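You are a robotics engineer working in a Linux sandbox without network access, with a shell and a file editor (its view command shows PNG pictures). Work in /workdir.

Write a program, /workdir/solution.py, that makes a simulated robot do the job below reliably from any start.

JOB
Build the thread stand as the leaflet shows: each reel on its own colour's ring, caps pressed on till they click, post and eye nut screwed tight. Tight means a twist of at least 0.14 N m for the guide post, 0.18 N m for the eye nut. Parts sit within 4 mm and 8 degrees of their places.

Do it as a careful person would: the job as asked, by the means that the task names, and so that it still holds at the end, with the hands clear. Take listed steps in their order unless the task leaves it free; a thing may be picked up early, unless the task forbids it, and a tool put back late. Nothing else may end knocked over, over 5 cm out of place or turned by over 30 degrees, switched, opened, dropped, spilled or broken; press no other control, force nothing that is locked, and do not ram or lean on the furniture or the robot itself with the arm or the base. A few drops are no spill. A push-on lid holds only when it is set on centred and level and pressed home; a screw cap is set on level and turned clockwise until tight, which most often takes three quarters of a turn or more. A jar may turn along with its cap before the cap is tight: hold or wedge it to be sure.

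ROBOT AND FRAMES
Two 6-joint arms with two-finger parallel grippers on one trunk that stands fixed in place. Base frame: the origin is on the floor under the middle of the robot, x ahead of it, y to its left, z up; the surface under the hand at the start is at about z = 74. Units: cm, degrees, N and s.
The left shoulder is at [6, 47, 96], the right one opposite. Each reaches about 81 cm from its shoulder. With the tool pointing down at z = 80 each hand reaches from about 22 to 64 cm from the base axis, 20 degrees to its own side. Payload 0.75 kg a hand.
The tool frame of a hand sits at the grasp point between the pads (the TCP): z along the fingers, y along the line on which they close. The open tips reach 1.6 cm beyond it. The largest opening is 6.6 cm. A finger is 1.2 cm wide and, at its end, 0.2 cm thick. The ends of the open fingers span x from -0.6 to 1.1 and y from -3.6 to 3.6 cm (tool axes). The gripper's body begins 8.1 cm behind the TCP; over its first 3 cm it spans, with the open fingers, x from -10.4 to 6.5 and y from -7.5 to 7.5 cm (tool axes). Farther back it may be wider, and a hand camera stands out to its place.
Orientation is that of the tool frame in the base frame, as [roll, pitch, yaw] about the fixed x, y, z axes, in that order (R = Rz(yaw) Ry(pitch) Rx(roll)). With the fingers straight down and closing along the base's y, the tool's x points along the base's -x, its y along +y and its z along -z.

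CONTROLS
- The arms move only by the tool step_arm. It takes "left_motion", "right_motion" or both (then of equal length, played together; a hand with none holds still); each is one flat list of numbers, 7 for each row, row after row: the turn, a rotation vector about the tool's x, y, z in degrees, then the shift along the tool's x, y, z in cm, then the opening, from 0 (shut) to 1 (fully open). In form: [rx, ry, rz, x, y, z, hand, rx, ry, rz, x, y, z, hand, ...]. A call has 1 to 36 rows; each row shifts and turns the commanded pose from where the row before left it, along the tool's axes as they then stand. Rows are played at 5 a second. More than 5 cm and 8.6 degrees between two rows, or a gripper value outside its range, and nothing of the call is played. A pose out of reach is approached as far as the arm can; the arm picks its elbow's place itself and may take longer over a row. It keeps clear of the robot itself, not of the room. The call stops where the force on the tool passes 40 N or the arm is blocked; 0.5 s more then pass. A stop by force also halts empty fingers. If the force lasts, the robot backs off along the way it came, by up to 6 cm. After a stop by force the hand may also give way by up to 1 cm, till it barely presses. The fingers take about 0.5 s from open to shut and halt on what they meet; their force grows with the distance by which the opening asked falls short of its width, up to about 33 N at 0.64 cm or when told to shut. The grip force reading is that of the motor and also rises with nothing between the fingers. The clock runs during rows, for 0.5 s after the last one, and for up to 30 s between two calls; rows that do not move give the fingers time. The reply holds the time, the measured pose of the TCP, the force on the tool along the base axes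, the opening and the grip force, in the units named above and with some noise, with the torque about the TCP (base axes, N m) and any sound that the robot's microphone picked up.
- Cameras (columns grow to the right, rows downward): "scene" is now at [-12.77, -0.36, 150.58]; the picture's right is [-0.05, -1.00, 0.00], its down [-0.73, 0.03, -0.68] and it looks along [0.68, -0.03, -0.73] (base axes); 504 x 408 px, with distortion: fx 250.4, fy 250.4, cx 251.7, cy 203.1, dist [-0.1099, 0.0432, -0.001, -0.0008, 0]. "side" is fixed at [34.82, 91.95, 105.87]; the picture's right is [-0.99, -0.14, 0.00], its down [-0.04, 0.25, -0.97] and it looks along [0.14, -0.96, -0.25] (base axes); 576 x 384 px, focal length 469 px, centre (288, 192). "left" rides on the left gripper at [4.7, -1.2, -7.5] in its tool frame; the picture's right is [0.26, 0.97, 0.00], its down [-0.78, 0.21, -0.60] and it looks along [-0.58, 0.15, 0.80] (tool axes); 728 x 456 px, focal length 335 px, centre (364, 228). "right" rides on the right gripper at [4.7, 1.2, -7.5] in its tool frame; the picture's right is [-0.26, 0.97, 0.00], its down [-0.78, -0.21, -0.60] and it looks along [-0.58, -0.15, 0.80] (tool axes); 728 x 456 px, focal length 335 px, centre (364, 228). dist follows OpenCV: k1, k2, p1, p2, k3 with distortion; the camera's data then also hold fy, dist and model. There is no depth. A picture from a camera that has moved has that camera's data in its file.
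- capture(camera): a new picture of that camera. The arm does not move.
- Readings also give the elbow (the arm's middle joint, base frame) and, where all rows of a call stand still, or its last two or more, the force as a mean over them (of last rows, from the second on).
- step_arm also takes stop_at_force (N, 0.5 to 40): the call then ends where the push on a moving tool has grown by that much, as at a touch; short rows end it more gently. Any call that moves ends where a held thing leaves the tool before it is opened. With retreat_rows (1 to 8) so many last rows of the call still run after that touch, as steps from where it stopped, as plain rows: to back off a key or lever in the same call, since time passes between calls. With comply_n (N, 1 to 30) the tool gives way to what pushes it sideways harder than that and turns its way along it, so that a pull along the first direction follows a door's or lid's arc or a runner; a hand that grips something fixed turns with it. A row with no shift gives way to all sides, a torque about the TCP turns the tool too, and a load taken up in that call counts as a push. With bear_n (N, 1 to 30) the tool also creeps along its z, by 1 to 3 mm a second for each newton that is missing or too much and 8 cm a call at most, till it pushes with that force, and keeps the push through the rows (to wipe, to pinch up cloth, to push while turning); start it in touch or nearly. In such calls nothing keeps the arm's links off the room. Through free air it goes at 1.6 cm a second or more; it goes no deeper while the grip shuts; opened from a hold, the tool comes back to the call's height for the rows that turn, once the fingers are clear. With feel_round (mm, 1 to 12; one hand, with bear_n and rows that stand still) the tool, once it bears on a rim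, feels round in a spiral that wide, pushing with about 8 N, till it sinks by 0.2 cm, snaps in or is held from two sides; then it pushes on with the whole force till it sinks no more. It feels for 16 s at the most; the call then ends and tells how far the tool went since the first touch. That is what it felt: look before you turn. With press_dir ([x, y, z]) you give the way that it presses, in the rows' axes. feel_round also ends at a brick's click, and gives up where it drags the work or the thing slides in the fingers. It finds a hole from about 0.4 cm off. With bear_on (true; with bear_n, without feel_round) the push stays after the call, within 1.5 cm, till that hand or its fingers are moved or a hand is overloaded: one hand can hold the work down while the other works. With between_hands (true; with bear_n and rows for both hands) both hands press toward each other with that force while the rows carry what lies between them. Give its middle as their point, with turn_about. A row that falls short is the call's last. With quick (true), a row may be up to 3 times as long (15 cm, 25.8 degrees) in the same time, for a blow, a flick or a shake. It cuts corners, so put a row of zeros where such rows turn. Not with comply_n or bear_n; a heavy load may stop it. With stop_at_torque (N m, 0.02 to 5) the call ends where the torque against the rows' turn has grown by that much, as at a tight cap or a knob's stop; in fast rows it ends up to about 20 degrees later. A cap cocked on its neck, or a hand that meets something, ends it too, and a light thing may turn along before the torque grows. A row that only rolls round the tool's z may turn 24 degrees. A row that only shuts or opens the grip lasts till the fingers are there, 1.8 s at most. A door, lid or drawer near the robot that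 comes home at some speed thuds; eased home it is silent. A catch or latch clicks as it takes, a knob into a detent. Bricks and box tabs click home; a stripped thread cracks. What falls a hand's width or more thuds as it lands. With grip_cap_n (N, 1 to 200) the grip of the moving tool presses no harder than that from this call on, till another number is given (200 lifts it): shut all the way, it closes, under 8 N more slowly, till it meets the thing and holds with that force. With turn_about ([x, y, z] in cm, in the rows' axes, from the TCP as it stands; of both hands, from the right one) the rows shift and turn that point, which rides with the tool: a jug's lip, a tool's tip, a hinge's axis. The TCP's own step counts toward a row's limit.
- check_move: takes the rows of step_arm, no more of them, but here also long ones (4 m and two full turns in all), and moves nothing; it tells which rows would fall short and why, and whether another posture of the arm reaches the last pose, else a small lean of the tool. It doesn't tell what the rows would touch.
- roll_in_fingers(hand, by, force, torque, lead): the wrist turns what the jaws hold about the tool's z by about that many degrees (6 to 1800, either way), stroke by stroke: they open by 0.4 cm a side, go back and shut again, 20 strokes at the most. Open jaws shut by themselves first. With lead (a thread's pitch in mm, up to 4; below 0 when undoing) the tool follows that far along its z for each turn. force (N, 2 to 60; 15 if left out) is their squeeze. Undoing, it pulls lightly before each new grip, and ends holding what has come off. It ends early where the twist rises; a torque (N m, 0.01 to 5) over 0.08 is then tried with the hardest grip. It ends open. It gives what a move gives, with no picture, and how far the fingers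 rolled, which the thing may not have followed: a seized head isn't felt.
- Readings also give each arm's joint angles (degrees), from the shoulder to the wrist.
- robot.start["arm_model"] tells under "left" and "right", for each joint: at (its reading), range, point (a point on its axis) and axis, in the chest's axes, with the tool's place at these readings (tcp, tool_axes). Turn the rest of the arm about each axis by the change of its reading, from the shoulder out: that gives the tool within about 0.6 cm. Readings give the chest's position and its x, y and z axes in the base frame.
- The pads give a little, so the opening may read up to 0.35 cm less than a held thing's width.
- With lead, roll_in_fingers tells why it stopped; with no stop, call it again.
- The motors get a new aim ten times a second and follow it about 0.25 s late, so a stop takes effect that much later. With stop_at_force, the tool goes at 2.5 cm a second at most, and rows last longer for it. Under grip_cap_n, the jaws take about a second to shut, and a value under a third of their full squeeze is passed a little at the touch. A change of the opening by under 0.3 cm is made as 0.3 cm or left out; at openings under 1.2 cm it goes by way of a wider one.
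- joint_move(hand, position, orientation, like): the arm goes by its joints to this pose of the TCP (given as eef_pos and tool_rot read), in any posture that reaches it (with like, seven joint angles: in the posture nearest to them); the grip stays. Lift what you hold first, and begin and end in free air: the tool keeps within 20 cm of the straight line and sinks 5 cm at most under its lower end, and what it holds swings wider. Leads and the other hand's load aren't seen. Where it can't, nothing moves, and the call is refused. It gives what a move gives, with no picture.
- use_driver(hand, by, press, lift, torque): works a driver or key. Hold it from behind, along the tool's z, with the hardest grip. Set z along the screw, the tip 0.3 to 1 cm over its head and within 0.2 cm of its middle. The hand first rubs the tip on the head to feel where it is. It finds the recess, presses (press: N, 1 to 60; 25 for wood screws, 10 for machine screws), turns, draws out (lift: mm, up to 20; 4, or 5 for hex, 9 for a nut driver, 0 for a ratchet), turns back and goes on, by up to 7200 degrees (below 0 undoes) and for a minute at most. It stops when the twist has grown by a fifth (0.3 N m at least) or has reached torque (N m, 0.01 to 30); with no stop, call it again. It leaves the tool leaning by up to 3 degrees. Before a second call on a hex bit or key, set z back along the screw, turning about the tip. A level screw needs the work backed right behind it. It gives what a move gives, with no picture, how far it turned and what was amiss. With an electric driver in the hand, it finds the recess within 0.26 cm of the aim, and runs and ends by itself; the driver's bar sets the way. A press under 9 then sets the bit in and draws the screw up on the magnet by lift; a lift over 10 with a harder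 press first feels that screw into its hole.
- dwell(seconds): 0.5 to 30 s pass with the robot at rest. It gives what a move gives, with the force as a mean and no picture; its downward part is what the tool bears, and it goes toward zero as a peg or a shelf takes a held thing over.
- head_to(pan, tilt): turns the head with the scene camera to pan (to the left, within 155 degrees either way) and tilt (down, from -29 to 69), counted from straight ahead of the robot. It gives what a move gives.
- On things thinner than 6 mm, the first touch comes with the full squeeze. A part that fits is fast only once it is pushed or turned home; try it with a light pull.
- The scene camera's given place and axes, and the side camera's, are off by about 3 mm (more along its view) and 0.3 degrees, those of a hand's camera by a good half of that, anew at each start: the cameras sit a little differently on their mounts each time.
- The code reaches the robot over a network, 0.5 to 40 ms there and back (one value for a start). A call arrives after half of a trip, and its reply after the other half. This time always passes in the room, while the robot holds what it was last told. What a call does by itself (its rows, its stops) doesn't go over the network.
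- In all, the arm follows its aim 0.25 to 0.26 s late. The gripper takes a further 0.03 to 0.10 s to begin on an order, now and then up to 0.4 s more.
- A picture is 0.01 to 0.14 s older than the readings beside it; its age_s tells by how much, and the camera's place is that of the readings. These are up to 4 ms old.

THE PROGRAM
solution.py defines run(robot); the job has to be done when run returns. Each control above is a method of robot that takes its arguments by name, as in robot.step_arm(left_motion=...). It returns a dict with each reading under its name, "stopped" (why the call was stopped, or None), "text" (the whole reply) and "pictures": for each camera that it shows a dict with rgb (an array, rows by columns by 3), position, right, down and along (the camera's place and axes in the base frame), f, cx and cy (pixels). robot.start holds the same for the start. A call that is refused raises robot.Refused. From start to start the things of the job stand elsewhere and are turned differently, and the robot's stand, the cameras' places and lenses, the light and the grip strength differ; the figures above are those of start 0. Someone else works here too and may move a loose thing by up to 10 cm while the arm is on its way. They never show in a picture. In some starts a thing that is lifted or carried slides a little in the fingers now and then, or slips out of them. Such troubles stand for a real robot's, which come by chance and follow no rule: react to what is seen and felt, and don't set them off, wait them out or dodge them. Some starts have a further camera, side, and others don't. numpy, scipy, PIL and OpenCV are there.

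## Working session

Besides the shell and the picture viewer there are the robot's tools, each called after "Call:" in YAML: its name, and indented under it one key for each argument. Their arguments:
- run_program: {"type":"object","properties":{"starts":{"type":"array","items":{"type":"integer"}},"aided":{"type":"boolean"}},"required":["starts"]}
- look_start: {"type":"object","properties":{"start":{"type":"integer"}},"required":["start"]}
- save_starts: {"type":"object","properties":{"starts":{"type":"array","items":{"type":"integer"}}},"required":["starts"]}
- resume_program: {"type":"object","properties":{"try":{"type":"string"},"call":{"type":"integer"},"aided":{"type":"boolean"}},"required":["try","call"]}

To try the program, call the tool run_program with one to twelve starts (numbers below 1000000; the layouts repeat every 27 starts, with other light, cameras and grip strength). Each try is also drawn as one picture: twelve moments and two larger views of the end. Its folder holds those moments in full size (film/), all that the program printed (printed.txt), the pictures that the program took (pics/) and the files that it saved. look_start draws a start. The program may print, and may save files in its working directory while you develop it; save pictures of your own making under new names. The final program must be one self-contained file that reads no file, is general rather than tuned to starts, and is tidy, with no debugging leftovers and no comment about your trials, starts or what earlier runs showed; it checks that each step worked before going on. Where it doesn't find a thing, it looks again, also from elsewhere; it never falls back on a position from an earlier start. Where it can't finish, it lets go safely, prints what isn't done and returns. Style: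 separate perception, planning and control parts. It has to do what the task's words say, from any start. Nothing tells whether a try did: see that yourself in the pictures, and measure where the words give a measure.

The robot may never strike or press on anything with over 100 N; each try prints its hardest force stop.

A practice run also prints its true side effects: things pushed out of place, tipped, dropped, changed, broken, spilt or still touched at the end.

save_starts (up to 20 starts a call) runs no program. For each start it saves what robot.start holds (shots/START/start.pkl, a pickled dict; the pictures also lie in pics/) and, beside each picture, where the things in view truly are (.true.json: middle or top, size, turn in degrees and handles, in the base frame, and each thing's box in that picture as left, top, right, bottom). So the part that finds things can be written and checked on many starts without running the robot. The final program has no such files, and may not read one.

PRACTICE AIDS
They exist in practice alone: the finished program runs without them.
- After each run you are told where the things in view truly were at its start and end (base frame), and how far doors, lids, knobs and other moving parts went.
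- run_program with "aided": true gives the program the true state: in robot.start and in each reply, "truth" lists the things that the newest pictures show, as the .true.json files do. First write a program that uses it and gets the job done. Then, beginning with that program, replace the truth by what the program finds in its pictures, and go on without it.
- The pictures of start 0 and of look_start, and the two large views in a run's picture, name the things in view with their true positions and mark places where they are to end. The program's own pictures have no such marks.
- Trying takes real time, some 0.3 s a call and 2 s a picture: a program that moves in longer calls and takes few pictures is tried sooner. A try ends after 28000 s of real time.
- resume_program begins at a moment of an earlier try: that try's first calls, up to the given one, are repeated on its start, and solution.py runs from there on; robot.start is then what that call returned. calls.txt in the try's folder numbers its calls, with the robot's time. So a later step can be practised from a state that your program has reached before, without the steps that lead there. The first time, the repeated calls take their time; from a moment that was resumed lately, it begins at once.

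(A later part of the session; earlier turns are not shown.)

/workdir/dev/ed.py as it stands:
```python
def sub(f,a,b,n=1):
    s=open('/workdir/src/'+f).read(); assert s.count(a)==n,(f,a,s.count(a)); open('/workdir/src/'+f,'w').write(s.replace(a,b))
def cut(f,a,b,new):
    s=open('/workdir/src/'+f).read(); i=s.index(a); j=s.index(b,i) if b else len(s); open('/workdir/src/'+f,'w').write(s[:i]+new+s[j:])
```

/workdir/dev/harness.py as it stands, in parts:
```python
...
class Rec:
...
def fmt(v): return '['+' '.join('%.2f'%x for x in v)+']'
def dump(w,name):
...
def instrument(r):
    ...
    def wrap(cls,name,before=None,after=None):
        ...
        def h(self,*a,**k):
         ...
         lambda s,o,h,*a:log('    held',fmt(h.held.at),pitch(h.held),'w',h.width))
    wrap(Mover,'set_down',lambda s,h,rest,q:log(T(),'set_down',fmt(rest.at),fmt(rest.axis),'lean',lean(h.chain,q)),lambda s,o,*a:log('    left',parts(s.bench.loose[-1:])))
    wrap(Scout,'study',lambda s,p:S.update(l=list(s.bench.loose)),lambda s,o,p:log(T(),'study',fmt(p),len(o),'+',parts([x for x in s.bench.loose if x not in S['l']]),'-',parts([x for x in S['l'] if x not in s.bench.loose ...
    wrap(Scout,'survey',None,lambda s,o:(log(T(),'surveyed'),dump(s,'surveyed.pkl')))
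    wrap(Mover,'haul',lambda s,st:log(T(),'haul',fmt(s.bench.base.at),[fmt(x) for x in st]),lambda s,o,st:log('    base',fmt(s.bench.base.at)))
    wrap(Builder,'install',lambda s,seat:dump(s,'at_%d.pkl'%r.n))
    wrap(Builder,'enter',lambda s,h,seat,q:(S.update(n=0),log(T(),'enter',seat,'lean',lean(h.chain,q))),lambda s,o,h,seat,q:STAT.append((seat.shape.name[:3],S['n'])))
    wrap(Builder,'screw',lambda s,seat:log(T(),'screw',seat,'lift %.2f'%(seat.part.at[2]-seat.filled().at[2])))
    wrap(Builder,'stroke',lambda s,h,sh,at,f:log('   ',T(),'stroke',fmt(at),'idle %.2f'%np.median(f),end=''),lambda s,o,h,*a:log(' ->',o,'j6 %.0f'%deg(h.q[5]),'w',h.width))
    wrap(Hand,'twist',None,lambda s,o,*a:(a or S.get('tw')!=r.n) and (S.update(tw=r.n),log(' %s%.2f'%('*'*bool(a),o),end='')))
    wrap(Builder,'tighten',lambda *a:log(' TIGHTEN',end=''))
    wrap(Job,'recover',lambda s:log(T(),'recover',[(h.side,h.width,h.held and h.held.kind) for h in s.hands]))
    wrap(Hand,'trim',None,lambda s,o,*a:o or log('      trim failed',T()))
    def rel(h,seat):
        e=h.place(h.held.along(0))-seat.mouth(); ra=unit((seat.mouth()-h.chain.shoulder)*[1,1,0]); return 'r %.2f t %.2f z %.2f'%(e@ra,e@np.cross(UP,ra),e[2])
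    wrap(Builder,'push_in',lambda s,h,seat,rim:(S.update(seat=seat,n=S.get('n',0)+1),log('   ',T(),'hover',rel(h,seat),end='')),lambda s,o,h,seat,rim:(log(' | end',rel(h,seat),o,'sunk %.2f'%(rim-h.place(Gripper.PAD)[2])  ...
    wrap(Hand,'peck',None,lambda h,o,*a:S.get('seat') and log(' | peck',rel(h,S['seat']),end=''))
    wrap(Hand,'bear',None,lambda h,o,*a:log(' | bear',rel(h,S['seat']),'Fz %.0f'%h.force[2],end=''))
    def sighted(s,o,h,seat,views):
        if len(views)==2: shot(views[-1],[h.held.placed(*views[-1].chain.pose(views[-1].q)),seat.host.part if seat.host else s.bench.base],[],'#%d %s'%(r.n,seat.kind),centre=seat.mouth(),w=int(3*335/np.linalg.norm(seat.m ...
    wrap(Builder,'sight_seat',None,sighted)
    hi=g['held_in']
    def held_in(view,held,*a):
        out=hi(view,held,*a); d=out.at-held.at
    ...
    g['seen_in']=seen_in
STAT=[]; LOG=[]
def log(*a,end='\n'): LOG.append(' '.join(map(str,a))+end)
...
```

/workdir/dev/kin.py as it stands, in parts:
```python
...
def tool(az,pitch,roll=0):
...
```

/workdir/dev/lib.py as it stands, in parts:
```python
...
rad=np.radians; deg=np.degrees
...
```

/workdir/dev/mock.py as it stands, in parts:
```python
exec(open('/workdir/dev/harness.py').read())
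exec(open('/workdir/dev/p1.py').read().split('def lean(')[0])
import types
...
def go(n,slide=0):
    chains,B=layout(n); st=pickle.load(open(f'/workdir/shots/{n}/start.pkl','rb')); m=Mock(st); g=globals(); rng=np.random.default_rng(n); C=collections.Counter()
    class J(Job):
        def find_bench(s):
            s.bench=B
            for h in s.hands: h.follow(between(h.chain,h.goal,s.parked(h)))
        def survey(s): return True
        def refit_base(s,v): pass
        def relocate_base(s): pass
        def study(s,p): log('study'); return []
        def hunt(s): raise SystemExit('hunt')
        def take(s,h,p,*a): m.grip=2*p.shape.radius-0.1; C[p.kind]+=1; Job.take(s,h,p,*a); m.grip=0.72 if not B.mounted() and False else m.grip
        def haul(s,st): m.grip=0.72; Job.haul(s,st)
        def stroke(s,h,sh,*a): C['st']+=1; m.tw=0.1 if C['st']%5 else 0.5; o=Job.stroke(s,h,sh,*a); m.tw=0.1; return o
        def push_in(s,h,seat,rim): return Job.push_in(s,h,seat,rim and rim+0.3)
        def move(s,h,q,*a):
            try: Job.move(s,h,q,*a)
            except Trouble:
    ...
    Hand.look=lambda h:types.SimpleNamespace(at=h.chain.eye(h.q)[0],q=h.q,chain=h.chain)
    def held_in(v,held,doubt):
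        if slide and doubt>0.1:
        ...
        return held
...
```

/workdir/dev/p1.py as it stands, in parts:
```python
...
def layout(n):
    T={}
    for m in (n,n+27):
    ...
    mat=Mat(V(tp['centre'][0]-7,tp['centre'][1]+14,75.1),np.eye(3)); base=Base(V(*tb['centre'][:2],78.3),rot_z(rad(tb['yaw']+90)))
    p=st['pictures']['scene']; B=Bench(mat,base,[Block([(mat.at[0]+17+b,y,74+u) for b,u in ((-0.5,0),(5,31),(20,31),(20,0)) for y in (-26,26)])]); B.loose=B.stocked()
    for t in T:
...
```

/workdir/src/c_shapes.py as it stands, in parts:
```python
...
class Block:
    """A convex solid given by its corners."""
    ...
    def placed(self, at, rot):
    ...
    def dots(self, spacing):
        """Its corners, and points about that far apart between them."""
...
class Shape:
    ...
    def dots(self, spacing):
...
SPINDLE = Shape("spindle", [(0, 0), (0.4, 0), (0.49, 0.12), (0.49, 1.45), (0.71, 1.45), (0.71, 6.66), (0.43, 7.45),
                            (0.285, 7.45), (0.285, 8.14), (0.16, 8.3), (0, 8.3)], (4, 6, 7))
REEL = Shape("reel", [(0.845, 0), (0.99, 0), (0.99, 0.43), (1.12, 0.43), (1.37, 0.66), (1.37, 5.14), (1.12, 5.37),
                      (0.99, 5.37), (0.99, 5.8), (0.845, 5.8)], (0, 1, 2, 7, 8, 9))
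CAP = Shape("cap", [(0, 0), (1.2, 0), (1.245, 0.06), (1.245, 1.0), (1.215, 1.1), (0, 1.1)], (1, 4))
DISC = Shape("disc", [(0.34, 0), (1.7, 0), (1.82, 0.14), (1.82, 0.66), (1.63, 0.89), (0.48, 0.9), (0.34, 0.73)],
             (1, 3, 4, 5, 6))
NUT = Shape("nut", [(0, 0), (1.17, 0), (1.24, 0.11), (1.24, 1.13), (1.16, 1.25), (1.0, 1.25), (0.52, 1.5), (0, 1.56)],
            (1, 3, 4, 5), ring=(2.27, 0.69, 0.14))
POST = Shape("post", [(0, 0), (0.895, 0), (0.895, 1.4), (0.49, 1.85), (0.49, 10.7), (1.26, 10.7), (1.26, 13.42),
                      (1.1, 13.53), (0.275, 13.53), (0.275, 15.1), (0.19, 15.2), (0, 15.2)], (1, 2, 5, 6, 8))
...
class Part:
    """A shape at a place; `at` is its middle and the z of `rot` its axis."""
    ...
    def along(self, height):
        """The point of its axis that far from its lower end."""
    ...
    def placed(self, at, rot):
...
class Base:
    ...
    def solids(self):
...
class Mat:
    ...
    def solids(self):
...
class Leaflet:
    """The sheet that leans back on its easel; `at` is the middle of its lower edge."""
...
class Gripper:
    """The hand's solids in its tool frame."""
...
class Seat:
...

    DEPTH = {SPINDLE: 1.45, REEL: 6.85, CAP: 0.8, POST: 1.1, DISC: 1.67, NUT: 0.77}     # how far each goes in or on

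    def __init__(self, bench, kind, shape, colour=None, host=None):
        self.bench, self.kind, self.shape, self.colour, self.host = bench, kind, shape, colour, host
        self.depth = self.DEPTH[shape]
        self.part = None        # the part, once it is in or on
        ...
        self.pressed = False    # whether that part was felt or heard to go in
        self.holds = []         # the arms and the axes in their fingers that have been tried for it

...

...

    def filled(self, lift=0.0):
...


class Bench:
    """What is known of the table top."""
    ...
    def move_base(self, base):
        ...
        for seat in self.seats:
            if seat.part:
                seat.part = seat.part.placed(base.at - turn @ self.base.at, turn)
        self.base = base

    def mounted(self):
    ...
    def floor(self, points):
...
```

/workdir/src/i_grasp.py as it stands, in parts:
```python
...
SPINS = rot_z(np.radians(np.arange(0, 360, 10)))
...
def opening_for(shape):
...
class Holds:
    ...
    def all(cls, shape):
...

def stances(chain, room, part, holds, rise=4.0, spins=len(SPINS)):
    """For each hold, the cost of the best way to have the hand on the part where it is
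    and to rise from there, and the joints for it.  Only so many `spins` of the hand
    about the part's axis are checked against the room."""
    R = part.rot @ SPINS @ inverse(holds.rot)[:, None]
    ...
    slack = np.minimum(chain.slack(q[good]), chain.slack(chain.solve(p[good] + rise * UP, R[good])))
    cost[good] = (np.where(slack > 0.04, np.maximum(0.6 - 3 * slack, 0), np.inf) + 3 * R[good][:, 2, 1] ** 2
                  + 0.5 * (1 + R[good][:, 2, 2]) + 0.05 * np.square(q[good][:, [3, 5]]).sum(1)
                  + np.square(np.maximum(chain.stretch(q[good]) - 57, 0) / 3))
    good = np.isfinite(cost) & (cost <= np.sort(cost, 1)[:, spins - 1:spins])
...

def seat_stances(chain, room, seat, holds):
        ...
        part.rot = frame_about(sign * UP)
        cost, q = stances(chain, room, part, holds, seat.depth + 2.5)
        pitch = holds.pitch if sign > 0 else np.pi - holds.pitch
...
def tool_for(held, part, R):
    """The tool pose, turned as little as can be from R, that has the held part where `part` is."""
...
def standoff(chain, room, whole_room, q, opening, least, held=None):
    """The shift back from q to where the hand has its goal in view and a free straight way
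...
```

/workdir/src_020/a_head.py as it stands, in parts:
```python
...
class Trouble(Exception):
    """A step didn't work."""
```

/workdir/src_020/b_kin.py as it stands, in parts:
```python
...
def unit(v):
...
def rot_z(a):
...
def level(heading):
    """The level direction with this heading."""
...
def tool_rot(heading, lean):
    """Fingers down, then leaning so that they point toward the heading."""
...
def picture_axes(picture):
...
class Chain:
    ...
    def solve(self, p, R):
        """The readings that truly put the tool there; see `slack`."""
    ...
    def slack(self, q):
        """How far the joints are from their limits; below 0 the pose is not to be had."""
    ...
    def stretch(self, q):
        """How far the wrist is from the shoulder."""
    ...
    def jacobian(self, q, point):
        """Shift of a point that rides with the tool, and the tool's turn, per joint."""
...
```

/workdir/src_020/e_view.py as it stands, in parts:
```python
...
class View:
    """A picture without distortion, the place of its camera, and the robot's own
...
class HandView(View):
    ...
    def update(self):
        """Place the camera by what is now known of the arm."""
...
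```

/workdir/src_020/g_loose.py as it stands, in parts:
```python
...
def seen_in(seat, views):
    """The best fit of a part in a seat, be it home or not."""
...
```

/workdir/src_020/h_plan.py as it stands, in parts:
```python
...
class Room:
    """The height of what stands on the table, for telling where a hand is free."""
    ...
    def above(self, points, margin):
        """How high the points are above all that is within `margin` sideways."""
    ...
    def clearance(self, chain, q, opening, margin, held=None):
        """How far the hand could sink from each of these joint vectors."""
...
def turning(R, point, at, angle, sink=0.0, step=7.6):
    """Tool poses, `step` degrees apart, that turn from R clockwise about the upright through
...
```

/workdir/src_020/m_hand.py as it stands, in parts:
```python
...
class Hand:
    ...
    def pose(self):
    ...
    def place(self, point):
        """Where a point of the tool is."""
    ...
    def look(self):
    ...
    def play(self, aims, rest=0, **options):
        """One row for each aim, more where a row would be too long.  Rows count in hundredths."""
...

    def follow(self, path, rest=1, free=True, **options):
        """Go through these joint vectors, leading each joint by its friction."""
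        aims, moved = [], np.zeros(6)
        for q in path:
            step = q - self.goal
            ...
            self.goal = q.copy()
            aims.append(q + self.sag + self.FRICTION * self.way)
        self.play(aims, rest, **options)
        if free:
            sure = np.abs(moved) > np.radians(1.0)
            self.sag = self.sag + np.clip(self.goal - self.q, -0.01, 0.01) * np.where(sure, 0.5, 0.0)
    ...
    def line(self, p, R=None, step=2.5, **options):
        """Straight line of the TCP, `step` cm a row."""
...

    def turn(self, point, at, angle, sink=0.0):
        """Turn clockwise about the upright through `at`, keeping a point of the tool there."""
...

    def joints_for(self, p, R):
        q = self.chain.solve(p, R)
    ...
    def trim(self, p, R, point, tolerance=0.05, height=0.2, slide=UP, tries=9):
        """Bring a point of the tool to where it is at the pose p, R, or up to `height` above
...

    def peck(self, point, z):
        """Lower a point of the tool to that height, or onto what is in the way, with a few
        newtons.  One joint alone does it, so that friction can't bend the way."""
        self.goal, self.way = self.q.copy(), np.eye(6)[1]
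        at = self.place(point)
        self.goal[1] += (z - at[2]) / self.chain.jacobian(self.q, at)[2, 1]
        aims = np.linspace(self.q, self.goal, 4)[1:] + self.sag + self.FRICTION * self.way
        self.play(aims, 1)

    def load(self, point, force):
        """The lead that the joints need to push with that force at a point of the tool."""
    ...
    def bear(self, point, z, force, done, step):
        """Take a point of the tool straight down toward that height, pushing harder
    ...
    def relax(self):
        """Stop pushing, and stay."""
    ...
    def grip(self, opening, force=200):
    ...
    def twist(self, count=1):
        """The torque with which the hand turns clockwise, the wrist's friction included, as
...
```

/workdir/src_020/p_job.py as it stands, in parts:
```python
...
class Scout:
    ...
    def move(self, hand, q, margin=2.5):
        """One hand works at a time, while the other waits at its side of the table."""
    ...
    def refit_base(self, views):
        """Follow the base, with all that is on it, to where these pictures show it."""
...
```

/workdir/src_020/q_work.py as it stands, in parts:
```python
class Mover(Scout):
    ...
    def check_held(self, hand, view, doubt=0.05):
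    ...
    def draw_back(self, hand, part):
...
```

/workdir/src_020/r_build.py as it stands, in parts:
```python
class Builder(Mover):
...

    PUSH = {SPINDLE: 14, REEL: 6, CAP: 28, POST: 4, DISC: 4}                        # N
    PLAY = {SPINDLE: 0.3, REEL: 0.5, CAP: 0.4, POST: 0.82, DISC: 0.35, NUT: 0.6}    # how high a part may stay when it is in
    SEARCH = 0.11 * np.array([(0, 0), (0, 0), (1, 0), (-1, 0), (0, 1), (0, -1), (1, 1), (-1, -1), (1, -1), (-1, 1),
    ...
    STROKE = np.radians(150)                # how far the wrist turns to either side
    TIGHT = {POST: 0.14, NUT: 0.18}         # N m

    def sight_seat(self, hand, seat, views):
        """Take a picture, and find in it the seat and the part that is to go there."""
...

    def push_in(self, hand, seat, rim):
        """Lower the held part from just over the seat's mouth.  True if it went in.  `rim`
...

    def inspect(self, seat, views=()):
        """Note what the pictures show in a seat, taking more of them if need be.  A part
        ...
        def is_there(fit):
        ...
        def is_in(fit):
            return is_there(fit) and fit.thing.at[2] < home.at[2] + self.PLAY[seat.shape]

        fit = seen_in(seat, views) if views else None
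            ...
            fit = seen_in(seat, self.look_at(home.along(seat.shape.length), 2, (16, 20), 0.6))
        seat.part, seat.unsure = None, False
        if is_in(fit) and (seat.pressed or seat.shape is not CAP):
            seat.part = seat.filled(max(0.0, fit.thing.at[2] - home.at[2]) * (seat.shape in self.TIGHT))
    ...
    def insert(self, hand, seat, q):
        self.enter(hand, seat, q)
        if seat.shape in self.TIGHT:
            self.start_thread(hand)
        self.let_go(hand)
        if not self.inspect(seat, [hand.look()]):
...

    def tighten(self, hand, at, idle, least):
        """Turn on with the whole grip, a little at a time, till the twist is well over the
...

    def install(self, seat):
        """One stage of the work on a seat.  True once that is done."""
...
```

```bash
cd /workdir; cat > /tmp/e.py <<'E'
exec(open('/workdir/dev/ed.py').read())
# hand
sub('m_hand.py','''    def follow(self, path, rest=1, free=True, **options):
        """Go through these joint vectors, leading each joint by its friction."""
        aims, moved = [], np.zeros(6)
''','''    def follow(self, path, rest=1, free=True, press=0.0, **options):
        """Go through these joint vectors, leading each joint by its friction.  With `press`,
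        the shoulder bears down with at least so many newtons all the way."""
        aims, moved = [], np.zeros(6)
''')
sub('m_hand.py','''            aims.append(q + self.sag + self.FRICTION * self.way)
''','''            aims.append(q + self.sag + self.FRICTION * self.way)
            if press:
                aims[-1][1] += self.FRICTION[1] * (1 - self.way[1]) + self.load(Gripper.PAD, -press * UP)[1]
''')
cut('m_hand.py','    def turn(self, point','    def joints_for','''    def turn(self, point, angle, sink=0.0, press=0.0):
        """Turn clockwise about the upright through a point of the tool."""
        p, R = self.chain.pose(self.goal)
        poses = turning(R, point, p + R @ point, angle, sink, 15)
        self.follow(self.joints_for(*poses), free=False, press=press, quick=bool(abs(angle) > 0.2))

''')
cut('m_hand.py','    def peck(self','    def load(','''    def peck(self, point, z):
        """Take a point of the tool to that height, or against what is in the way, with a few
        newtons.  One joint alone does it, so that friction can't bend the way."""
        at = self.place(point)
        self.goal, self.way = self.q.copy(), np.sign(at[2] - z) * np.eye(6)[1]
        self.goal[1] += (z - at[2]) / self.chain.jacobian(self.q, at)[2, 1]
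        aims = np.linspace(self.q, self.goal, 4)[1:] + self.sag + self.FRICTION * self.way
        self.play(aims, 1)

''')
# seats
sub('c_shapes.py','''    DEPTH = {SPINDLE: 1.45, REEL: 6.85, CAP: 0.8, POST: 1.1, DISC: 1.67, NUT: 0.77}     # how far each goes in or on
''','''    DEPTH = {SPINDLE: 1.45, REEL: 6.85, CAP: 0.8, POST: 1.1, DISC: 1.67, NUT: 0.77}     # how far each goes in or on
    PUSH = {SPINDLE: 14, REEL: 6, CAP: 28, POST: 4, DISC: 4, NUT: 4}                    # and under how many newtons
''')
sub('c_shapes.py','self.depth = self.DEPTH[shape]','self.depth, self.push = self.DEPTH[shape], self.PUSH[shape]')
sub('c_shapes.py','''        self.holds = []  ''','''        self.twists = []        # the highest twist of each go at tightening it
        self.holds = []  ''')
sub('i_grasp.py','''def stances(chain, room, part, holds, rise=4.0, spins=len(SPINS)):
    """For each hold, the cost of the best way to have the hand on the part where it is
    and to rise from there, and the joints for it.  Only so many `spins` of the hand
    about the part's axis are checked against the room."""''','''def stances(chain, room, part, holds, rise=4.0, push=0.0, spins=len(SPINS)):
    """For each hold, the cost of the best way to have the hand on the part where it is, to
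    push it down and to rise from there, and the joints for it.  Only so many `spins` of the
    hand about the part's axis are checked against the room."""''')
sub('i_grasp.py','''    cost[good] = (np.where(slack > 0.04''','''    askew = (R[good][..., 2] * level(q[good][:, 0] + np.pi / 2)).sum(1)     # a push then twists the soft forearm
    cost[good] = (np.where(slack > 0.04''')
sub('i_grasp.py','''np.square(np.maximum(chain.stretch(q[good]) - 57, 0) / 3))''','''np.square(np.maximum(chain.stretch(q[good]) - 57, 0) / 3) + np.square(askew * push / 10))''')
sub('i_grasp.py','holds, seat.depth + 2.5)','holds, seat.depth + 2.5, seat.push)')
# builder
cut('r_build.py','    PUSH = {','    PLAY','')
sub('r_build.py','DISC: 0.35, NUT: 0.6}  ','DISC: 0.35, NUT: 0.72} ')
cut('r_build.py','    def push_in(','    def inspect(','''    def push_in(self, hand, seat, touches):
        """Lower the held part from just over the seat's mouth.  True if it went in.  A nut
        goes in only a little, so `touches` gathers the heights at which it has met the post."""
        tip, mouth = hand.held.along(0), seat.mouth()[2]
        hand.peck(tip, mouth - 0.6)
        if seat.shape is NUT:
            touches.append(hand.place(Gripper.PAD)[2])
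            return touches[-1] < max(touches) - 0.12
        if hand.place(tip)[2] > mouth - 0.12:
            return False
        for _ in range(1 + (seat.shape is CAP)):
            hand.bear(tip, mouth - seat.depth, seat.push, lambda: hand.clicked, 0.8 if seat.shape is REEL else 0.35)
            hand.relax()
            if hand.clicked:
                return True
        if seat.push > 10:
            self.check_held(hand, hand.look())
        return hand.place(hand.held.along(0))[2] < mouth - seat.depth + self.PLAY[seat.shape]

    def start_thread(self, hand):
        """Turn the part as it is held, as far as the hand can, and try it with a light
        pull.  False if that brings it off again."""
        tip = hand.held.along(0)
        room = self.room(*[part for part in self.bench.mounted() if part.shape in (POST, DISC)])
        path = hand.chain.solve(*turning(hand.pose()[1], tip, hand.place(tip), np.radians(200), 0.1))
        good = (hand.chain.slack(path) > 0.02) & (room.clearance(hand.chain, path, hand.width, 0.8) > 0.3)
        path = path[np.logical_and.accumulate(good)]
        if len(path) < 6:
            return True
        hand.follow(path, free=False, press=2)
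        height = hand.place(tip)[2]
        hand.peck(tip, height + 0.8)
        return hand.place(tip)[2] < height + 0.4

    def enter(self, hand, seat, q):
        """Get the held part into its seat, feeling round the place where that is seen."""
        R = hand.chain.pose(q)[1]
        hand.held = Part(seat.shape, hand.held.at, hand.held.axis * np.sign((R @ hand.held.axis)[2]), seat.kind)

        def over(shift):
            return tool_for(hand.held, seat.filled(seat.depth).placed(shift, np.eye(3)), R)

        p, R = over(0.4 * UP)
        room, views, touches = self.room(), [], []
        back = standoff(hand.chain, room, room, hand.chain.solve(p, R), hand.width, 2.2, hand.held)
        self.move(hand, hand.chain.solve(p + back, R))
        self.sight_seat(hand, seat, views)
        hand.clicked, seat.unsure, seat.pressed, seat.twists = False, True, False, []
        for ahead, aside in [(0, 0.55)] * (seat.shape is NUT) + list(self.SEARCH):
            dip = hand.dip(hand.held.along(0))
            hand.line(*over(-0.4 * dip), 1.0)
            self.sight_seat(hand, seat, views)
            toward = unit((seat.mouth() - views[-1].at) * [1, 1, 0])
            p, R = over(ahead * toward + aside * np.cross(UP, toward) - 0.4 * dip)
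            if hand.trim(p, R, hand.held.along(0), 0.15 if seat.shape is REEL or aside > 0.5 else 0.05, 0.22, dip):
                seat.pressed = self.push_in(hand, seat, touches) and (seat.shape not in self.TIGHT or self.start_thread(hand))
            if seat.pressed:
                return
            hand.relax()
            hand.line(hand.pose()[0] + (seat.mouth()[2] + 1.0 - hand.place(hand.held.along(0))[2]) * UP, step=0.6)
        raise Trouble(f"the {seat.shape.name} won't go in")

''')
sub('r_build.py','''        seat.part, seat.unsure = None, False
''','''        if seat.part:
            self.bench.lost.append(seat.part)
        seat.part, seat.unsure = None, False
''')
sub('r_build.py','''        if seat.shape in self.TIGHT:
            self.start_thread(hand)
        self.let_go''','''        self.let_go''')
cut('r_build.py','    def tighten(','    def install(','''    def tighten(self, hand, least, idle):
        """Turn on with the whole grip, a little at a time, till the twist is well over the
        least or the fingers have slid over one of the part's ridges.  Gives the highest twist."""
        hand.grip(0)
        peak = 0
        for count in range(12):
            if peak > least + 0.1 or hand.goal[5] > self.STROKE + 0.25 or count > 6 and peak < self.FREE:
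                break
            hand.turn(self.SCREW_AXIS, np.radians(3))
            if hand.twist() - idle > peak:
                peak = max(peak, hand.twist(3) - idle)
        return peak

    def stroke(self, hand, shape, idle, press):
        """One turn of the wrist with a grip that slips before it strains the thread.  `idle`
        gathers the twists read while the part runs freely.  True if it stops doing so."""
        if all(abs(hand.grip(0, 20) - 2 * shape.radius) > 0.35 for _ in range(2)):
            raise Trouble(f"the fingers missed the {shape.name}")
        while hand.goal[5] < self.STROKE - 0.1:
            hand.turn(self.SCREW_AXIS, min(np.radians(44), self.STROKE - hand.goal[5]), 0.015, press)
            if hand.twist() - np.median(idle) > self.FREE:
                return True
            idle.append(hand.twist())
        return False

    def screw_pose(self, hand, seat, roll, height=0.0):
        """The tool pose that has the fingers round the part in a seat, with the wrist at this roll."""
        R = tool_rot(math.atan2(*(seat.mouth() - hand.chain.shoulder)[1::-1]) - roll, 0.0)
        return seat.part.along(self.SCREW_HOLD[seat.shape]) + height * UP - R @ self.SCREW_AXIS, R

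    def drive(self, hand, seat):
        """Run the part down its thread, stroke by stroke, and have a go at tightening it."""
        idle = []
        for count in range(14):
            roll = -0.3 if seat.twists else -self.STROKE - 0.1
            hand.turn(self.SCREW_AXIS, roll - 0.05 - hand.goal[5])
            hand.trim(*self.screw_pose(hand, seat, roll), self.SCREW_AXIS, 0.08, 0.15)
            hand.turn(self.SCREW_AXIS, 0.1)
            if not idle:
                idle.append(max(0.08, hand.twist(3)))
            if seat.twists or self.stroke(hand, seat.shape, idle, 0 if count else 2):
                peak = self.tighten(hand, self.TIGHT[seat.shape], np.median(idle))
                seat.twists = seat.twists + [peak] if peak > self.FREE else []
            if seat.twists:
                return
            hand.grip(opening_for(seat.shape))
            seat.part.at[2] = max(seat.filled().at[2], seat.part.at[2] - 0.08)
        raise Trouble(f"the {seat} doesn't get tight")

    def screw(self, seat):
        """Turn a part that has been started on its thread.  It counts as tight once the twist is
        well over the least; the more goes it has taken, the smaller is the margin asked for."""
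        if len(seat.twists) > 7:
            raise Trouble(f"the fingers slip on the {seat} before it is tight")
        hand = min(self.hands, key=lambda hand: np.linalg.norm(seat.mouth() - hand.chain.shoulder))
        hand.opening = opening_for(seat.shape)
        self.move(hand, hand.joints_for(*self.screw_pose(hand, seat, 0, 4)))
        view = hand.look()
        self.refit_base([view])
        fit = seen_in(seat, [view])
        if fit.clear:
            seat.part = Part(seat.shape, [*fit.thing.at[:2], seat.part.at[2]], UP, seat.kind)
        elif self.inspect(seat):
            self.move(hand, hand.joints_for(*self.screw_pose(hand, seat, 0, 4)))
        else:
            raise Trouble(f"the {seat} has come off")
        hand.line(*self.screw_pose(hand, seat, 0), 1.2)
        try:
            self.drive(hand, seat)
        finally:
            hand.relax()
            hand.grip(opening_for(seat.shape))
            self.draw_back(hand, seat.part)
        if not self.inspect(seat, [hand.look()]) or seat.part.at[2] > seat.filled().at[2] + 0.35:
            seat.twists = []
            raise Trouble(f"the {seat} sticks before it is home")
        seat.part = seat.filled()
        seat.done = max(seat.twists) > self.TIGHT[seat.shape] + max(0.02, 0.11 - 0.03 * len(seat.twists))

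''')
sub('r_build.py','''    TIGHT = {POST: 0.14, NUT: 0.18}         # N m
''','''    TIGHT = {POST: 0.14, NUT: 0.18}         # N m
    FREE = 0.06                             # the most twist that a part needs while it runs freely
''')
E
python /tmp/e.py; grep -n "stances(" src/*.py | cut -c1-170; python dev/build.py; python dev/lint.py; cp dev/devsol.py solution.py; cat dev/devsol.py dev/build.py
```

```text
src/i_grasp.py:41:def stances(chain, room, part, holds, rise=4.0, push=0.0, spins=len(SPINS)):
src/i_grasp.py:65:def seat_stances(chain, room, seat, holds):
src/i_grasp.py:71:        cost, q = stances(chain, room, part, holds, seat.depth + 2.5, seat.push)
src/i_grasp.py:115:        self.ahead = np.array([seat_stances(chain, self.room, seat, self.holds)[0] if seat
src/i_grasp.py:126:        costs = np.array([[stances(chain, self.room, rest, self.holds, spins=2)[0] for chain in self.chains]
src/i_grasp.py:137:        cost, q = map(np.array, zip(*[stances(chain, self.room, part, self.holds) for chain in self.chains]))
src/i_grasp.py:149:            cost, q, _ = seat_stances(chain, self.room, self.seat, holds)
src/i_grasp.py:155:                cost, q = stances(chain, self.room, rest, holds)
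src/i_grasp.py:220:        return min((stances(chain, room, part, holds)[0] + holds.cost).min() for chain in chains) > 1.6
undefined set()
unused {'run'}
unknown attrs set()
lines 2465 long [1861]
exec(open('/workdir/dev/harness.py').read())
def run(robot): devrun(robot)
import glob
open('/workdir/solution.py','w').write(''.join(open(f).read() for f in sorted(glob.glob('/workdir/src/[a-z]_*.py'))))
```

```bash
cd /workdir; cat > /tmp/e.py <<'E'
exec(open('/workdir/dev/ed.py').read())
sub('r_build.py','''            return is_there(fit) and fit.thing.at[2] < home.at[2] + self.PLAY[seat.shape]
''','''            threaded = seat.pressed and seat.shape in self.TIGHT
            return is_there(fit) and (threaded or fit.thing.at[2] < home.at[2] + self.PLAY[seat.shape])
''')
sub('r_build.py','DISC: 0.35, NUT: 0.72} ','DISC: 0.35, NUT: 0.68} ')
def hs(f,a,b):
    s=open(f).read(); assert s.count(a)==1,(a,s.count(a)); open(f,'w').write(s.replace(a,b))
H='/workdir/dev/harness.py'
hs(H,"""lambda s,h,sh,at,f:log('   ',T(),'stroke',fmt(at),'idle %.2f'%np.median(f),end='')""","""lambda s,h,sh,f,pr:(S.update(sh=sh),log('   ',T(),'stroke',fmt(h.place(s.SCREW_AXIS)),'idle %.2f'%np.median(f),end=''))""")
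hs(H,"""log(' %s%.2f'%('*'*bool(a),o),end='')))""","""log(' %s%.2f'%('*'*bool(a),o)+(yaw() if S.get('tight') else ''),end='')))""")
hs(H,"""    wrap(Builder,'tighten',lambda *a:log(' TIGHTEN',end=''))""","""    def yaw():
        d={x['name']:x for x in TRUTH[-1][2]} if TRUTH else {}
        try: return '/%d'%((d['eye nut']['yaw']-d['guide post']['yaw'] if S.get('sh') is NUT else d['guide post']['yaw']-d['thread stand base']['yaw'])%360)
        except Exception: return ''
    wrap(Builder,'tighten',lambda s,h,l,idle:(S.update(tight=1),log('    TIGHTEN idle %.2f'%idle,end='')),lambda s,o,h,*a:(S.update(tight=0),log(' peak %.2f grip %.0f'%(o,h.reply[h.side+'_gripper_force']))))
    def threaded(s,o,h): log('      thread',o,'j6 %.0f -> %.0f'%(S['j6'],deg(h.q[5])),'pull %.2f'%(h.pose()[0][2]-S.get('z0',0)))
    wrap(Builder,'start_thread',lambda s,h:S.update(j6=deg(h.q[5])),threaded)
    wrap(Hand,'peck',lambda h,*a:S.update(z0=h.pose()[0][2]))
    def undo(s):
        seat=s.bench.seats[-1]; h=s.hands[1]; h.opening=opening_for(NUT); S.update(tight=1,sh=NUT)
        s.move(h,h.joints_for(*s.screw_pose(h,seat,0,4))); fit=seen_in(seat,[h.look()]); seat.part.at[:2]=fit.thing.at[:2]
        h.line(*s.screw_pose(h,seat,0),1.2); h.trim(*s.screw_pose(h,seat,0),s.SCREW_AXIS,0.08,0.15); log('UNDO',end=''); h.turn(s.SCREW_AXIS,-0.1); h.twist(4); h.grip(0)
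        for k in range(36):
            h.turn(s.SCREW_AXIS,-rad(1 if k<14 else 2.5)); h.twist()
        log(''); h.relax(); h.grip(4); s.draw_back(h,seat.part)
    if UNDO: wrap(Job,'build',None,lambda s,o:undo(s))""")
hs(H,"STAT=[]; LOG=[]","STAT=[]; LOG=[]; UNDO=False")
hs(H,"""'sunk %.2f'%(rim-h.place(Gripper.PAD)[2]) if rim else ''""","""'sunk %.2f'%(max(rim)-rim[-1]) if rim else ''""")
M='/workdir/dev/mock.py'
hs(M,"""        def stroke(s,h,sh,*a): C['st']+=1; m.tw=0.1 if C['st']%5 else 0.5; o=Job.stroke(s,h,sh,*a); m.tw=0.1; return o
        def push_in(s,h,seat,rim): return Job.push_in(s,h,seat,rim and rim+0.3)""","""        def stroke(s,h,sh,*a): C['st']+=1; m.tw=0.1 if C['st']%5 else 0.33; o=Job.stroke(s,h,sh,*a); m.tw=0.1; return o
        def tighten(s,*a): m.tw=0.33; o=Job.tighten(s,*a); m.tw=0.1; return o
        def push_in(s,h,seat,t):
            if t: t.append(t[0]+0.3)
            return Job.push_in(s,h,seat,t)
        def start_thread(s,h): a=h.goal[5]; Job.start_thread(s,h); C['~'+h.held.kind[0]]=deg(h.goal[5]-a); return True""")
hs(M,"""g=globals(); rng=np.random.default_rng(n); C=collections.Counter()""","""g=globals(); rng=np.random.default_rng(n+100*slide); C=collections.Counter()
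    for p in B.loose if slide>1 else ():
        for _ in range(30 if p.shape not in (SPINDLE,POST) and rng.random()<0.4 else 0):
            q=Part(p.shape,p.at+rng.uniform(2,10)*level(rng.uniform(0,7)),rot_z(rng.normal()*0.5)@p.axis,p.kind); d=q.dots(0.5); fl=B.floor(d)
            if np.ptp(fl)>0 or q.at[0]<26: continue
            q.at[2]+=fl[0]-d[:,2].min()
            if Room(B.solids(p)).above(np.c_[d[:,:2],fl],1.0).min()>-0.1: p.at,p.rot=q.at,q.rot; break""")
hs('/workdir/dev/p1.py',"""B=Bench(mat,base,[Block([(mat.at[0]+17+b,y,74+u) for b,u in ((-0.5,0),(5,31),(20,31),(20,0)) for y in (-26,26)])]);""","""B=Bench(mat,base,Leaflet(*pickle.load(open('/workdir/dev/leaflets.pkl','rb'))[n]).solids());""")
E
python /tmp/e.py; cat > dev/a13.py <<'E'
exec(open('/workdir/dev/past.py').read())
out={};ims=[]
for n in range(27):
    best=None
    for m in (n,n+27):
        if not os.path.exists(f'shots/{m}/start.pkl'): continue
        st=pickle.load(open(f'shots/{m}/start.pkl','rb')); p=st['pictures']['scene']
        v=View(p,p['position'],picture_axes(p))
        class R: start=st
        for x in (62,66,70,74):
            for y in range(-16,17,4):
                for yaw in (-6,6):
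                    f=Fit(Leaflet([x,y,74],rot_z(rad(yaw))),[v],[],[3,3,0.01,0.001,0.03,0.1],(20,14,9,5,3))
                    if best is None or f.support>best[0]: best=(f.support,f.thing,v)
        break
    s,l,v=best; out[n]=(l.at,l.rot); print(n,round(s,2),l.at[:2].round(1),round(deg(math.atan2(l.rot[1,0],l.rot[0,0]))),end=' | ')
pickle.dump(out,open('dev/leaflets.pkl','wb'))
E
OMP_NUM_THREADS=1 python dev/a13.py
```

```text
0 0.46 [64.5  5.7] -9 | 1 0.63 [64.6 -5. ] -5 | 2 0.54 [63.3 -2.9] -2 | 3 0.42 [65.8 -1.6] 10 | 4 0.38 [ 65.9 -17. ] -7 | 5 0.68 [63.7  6.2] -5 | 6 0.69 [70.  -2.5] -1 | 7 0.56 [65.8 -0.2] 0 | 8 0.55 [62.6  2.1] 3 | 9 0.84 [ 71. -12.] 4 | 10 0.78 [69.8  3.9] 8 | 11 0.6 [65.2  1.8] 0 | 12 0.51 [ 65.3 -14. ] -4 | 13 0.54 [63.7  9.6] -3 | 14 0.47 [65.7 -1.3] 5 | 15 0.57 [61.9 -5.7] 2 | 16 0.56 [66.5 -3. ] -4 | 17 0.49 [62.4 -8.2] 1 | 18 0.66 [68.4  8.2] 6 | 19 0.42 [69.7 14.6] -4 | 20 0.64 [65.7  8.6] -5 | 21 0.63 [66.3 -1.5] -11 | 22 0.54 [63.  5.] -1 | 23 0.41 [ 65.1 -11.4] -7 | 24 0.75 [ 64.3 -20.1] 4 | 25 0.42 [69.7 12. ] -9 | 26 0.54 [66.7  6.1] 3 | 
```

```bash
cd /workdir; ls; wc -l src/*; cat dev/devsol.py
```

```text
dev
pics
runs
shots
solution.py
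src
src_019
src_020
start0
view
    24 src/a_head.py
   158 src/b_kin.py
   415 src/c_shapes.py
   129 src/e_view.py
   158 src/f_find.py
   272 src/g_loose.py
   127 src/h_plan.py
   245 src/i_grasp.py
   241 src/m_hand.py
   241 src/p_job.py
   164 src/q_work.py
   215 src/r_build.py
    77 src/s_main.py
  2466 total
exec(open('/workdir/dev/harness.py').read())
def run(robot): devrun(robot)
```

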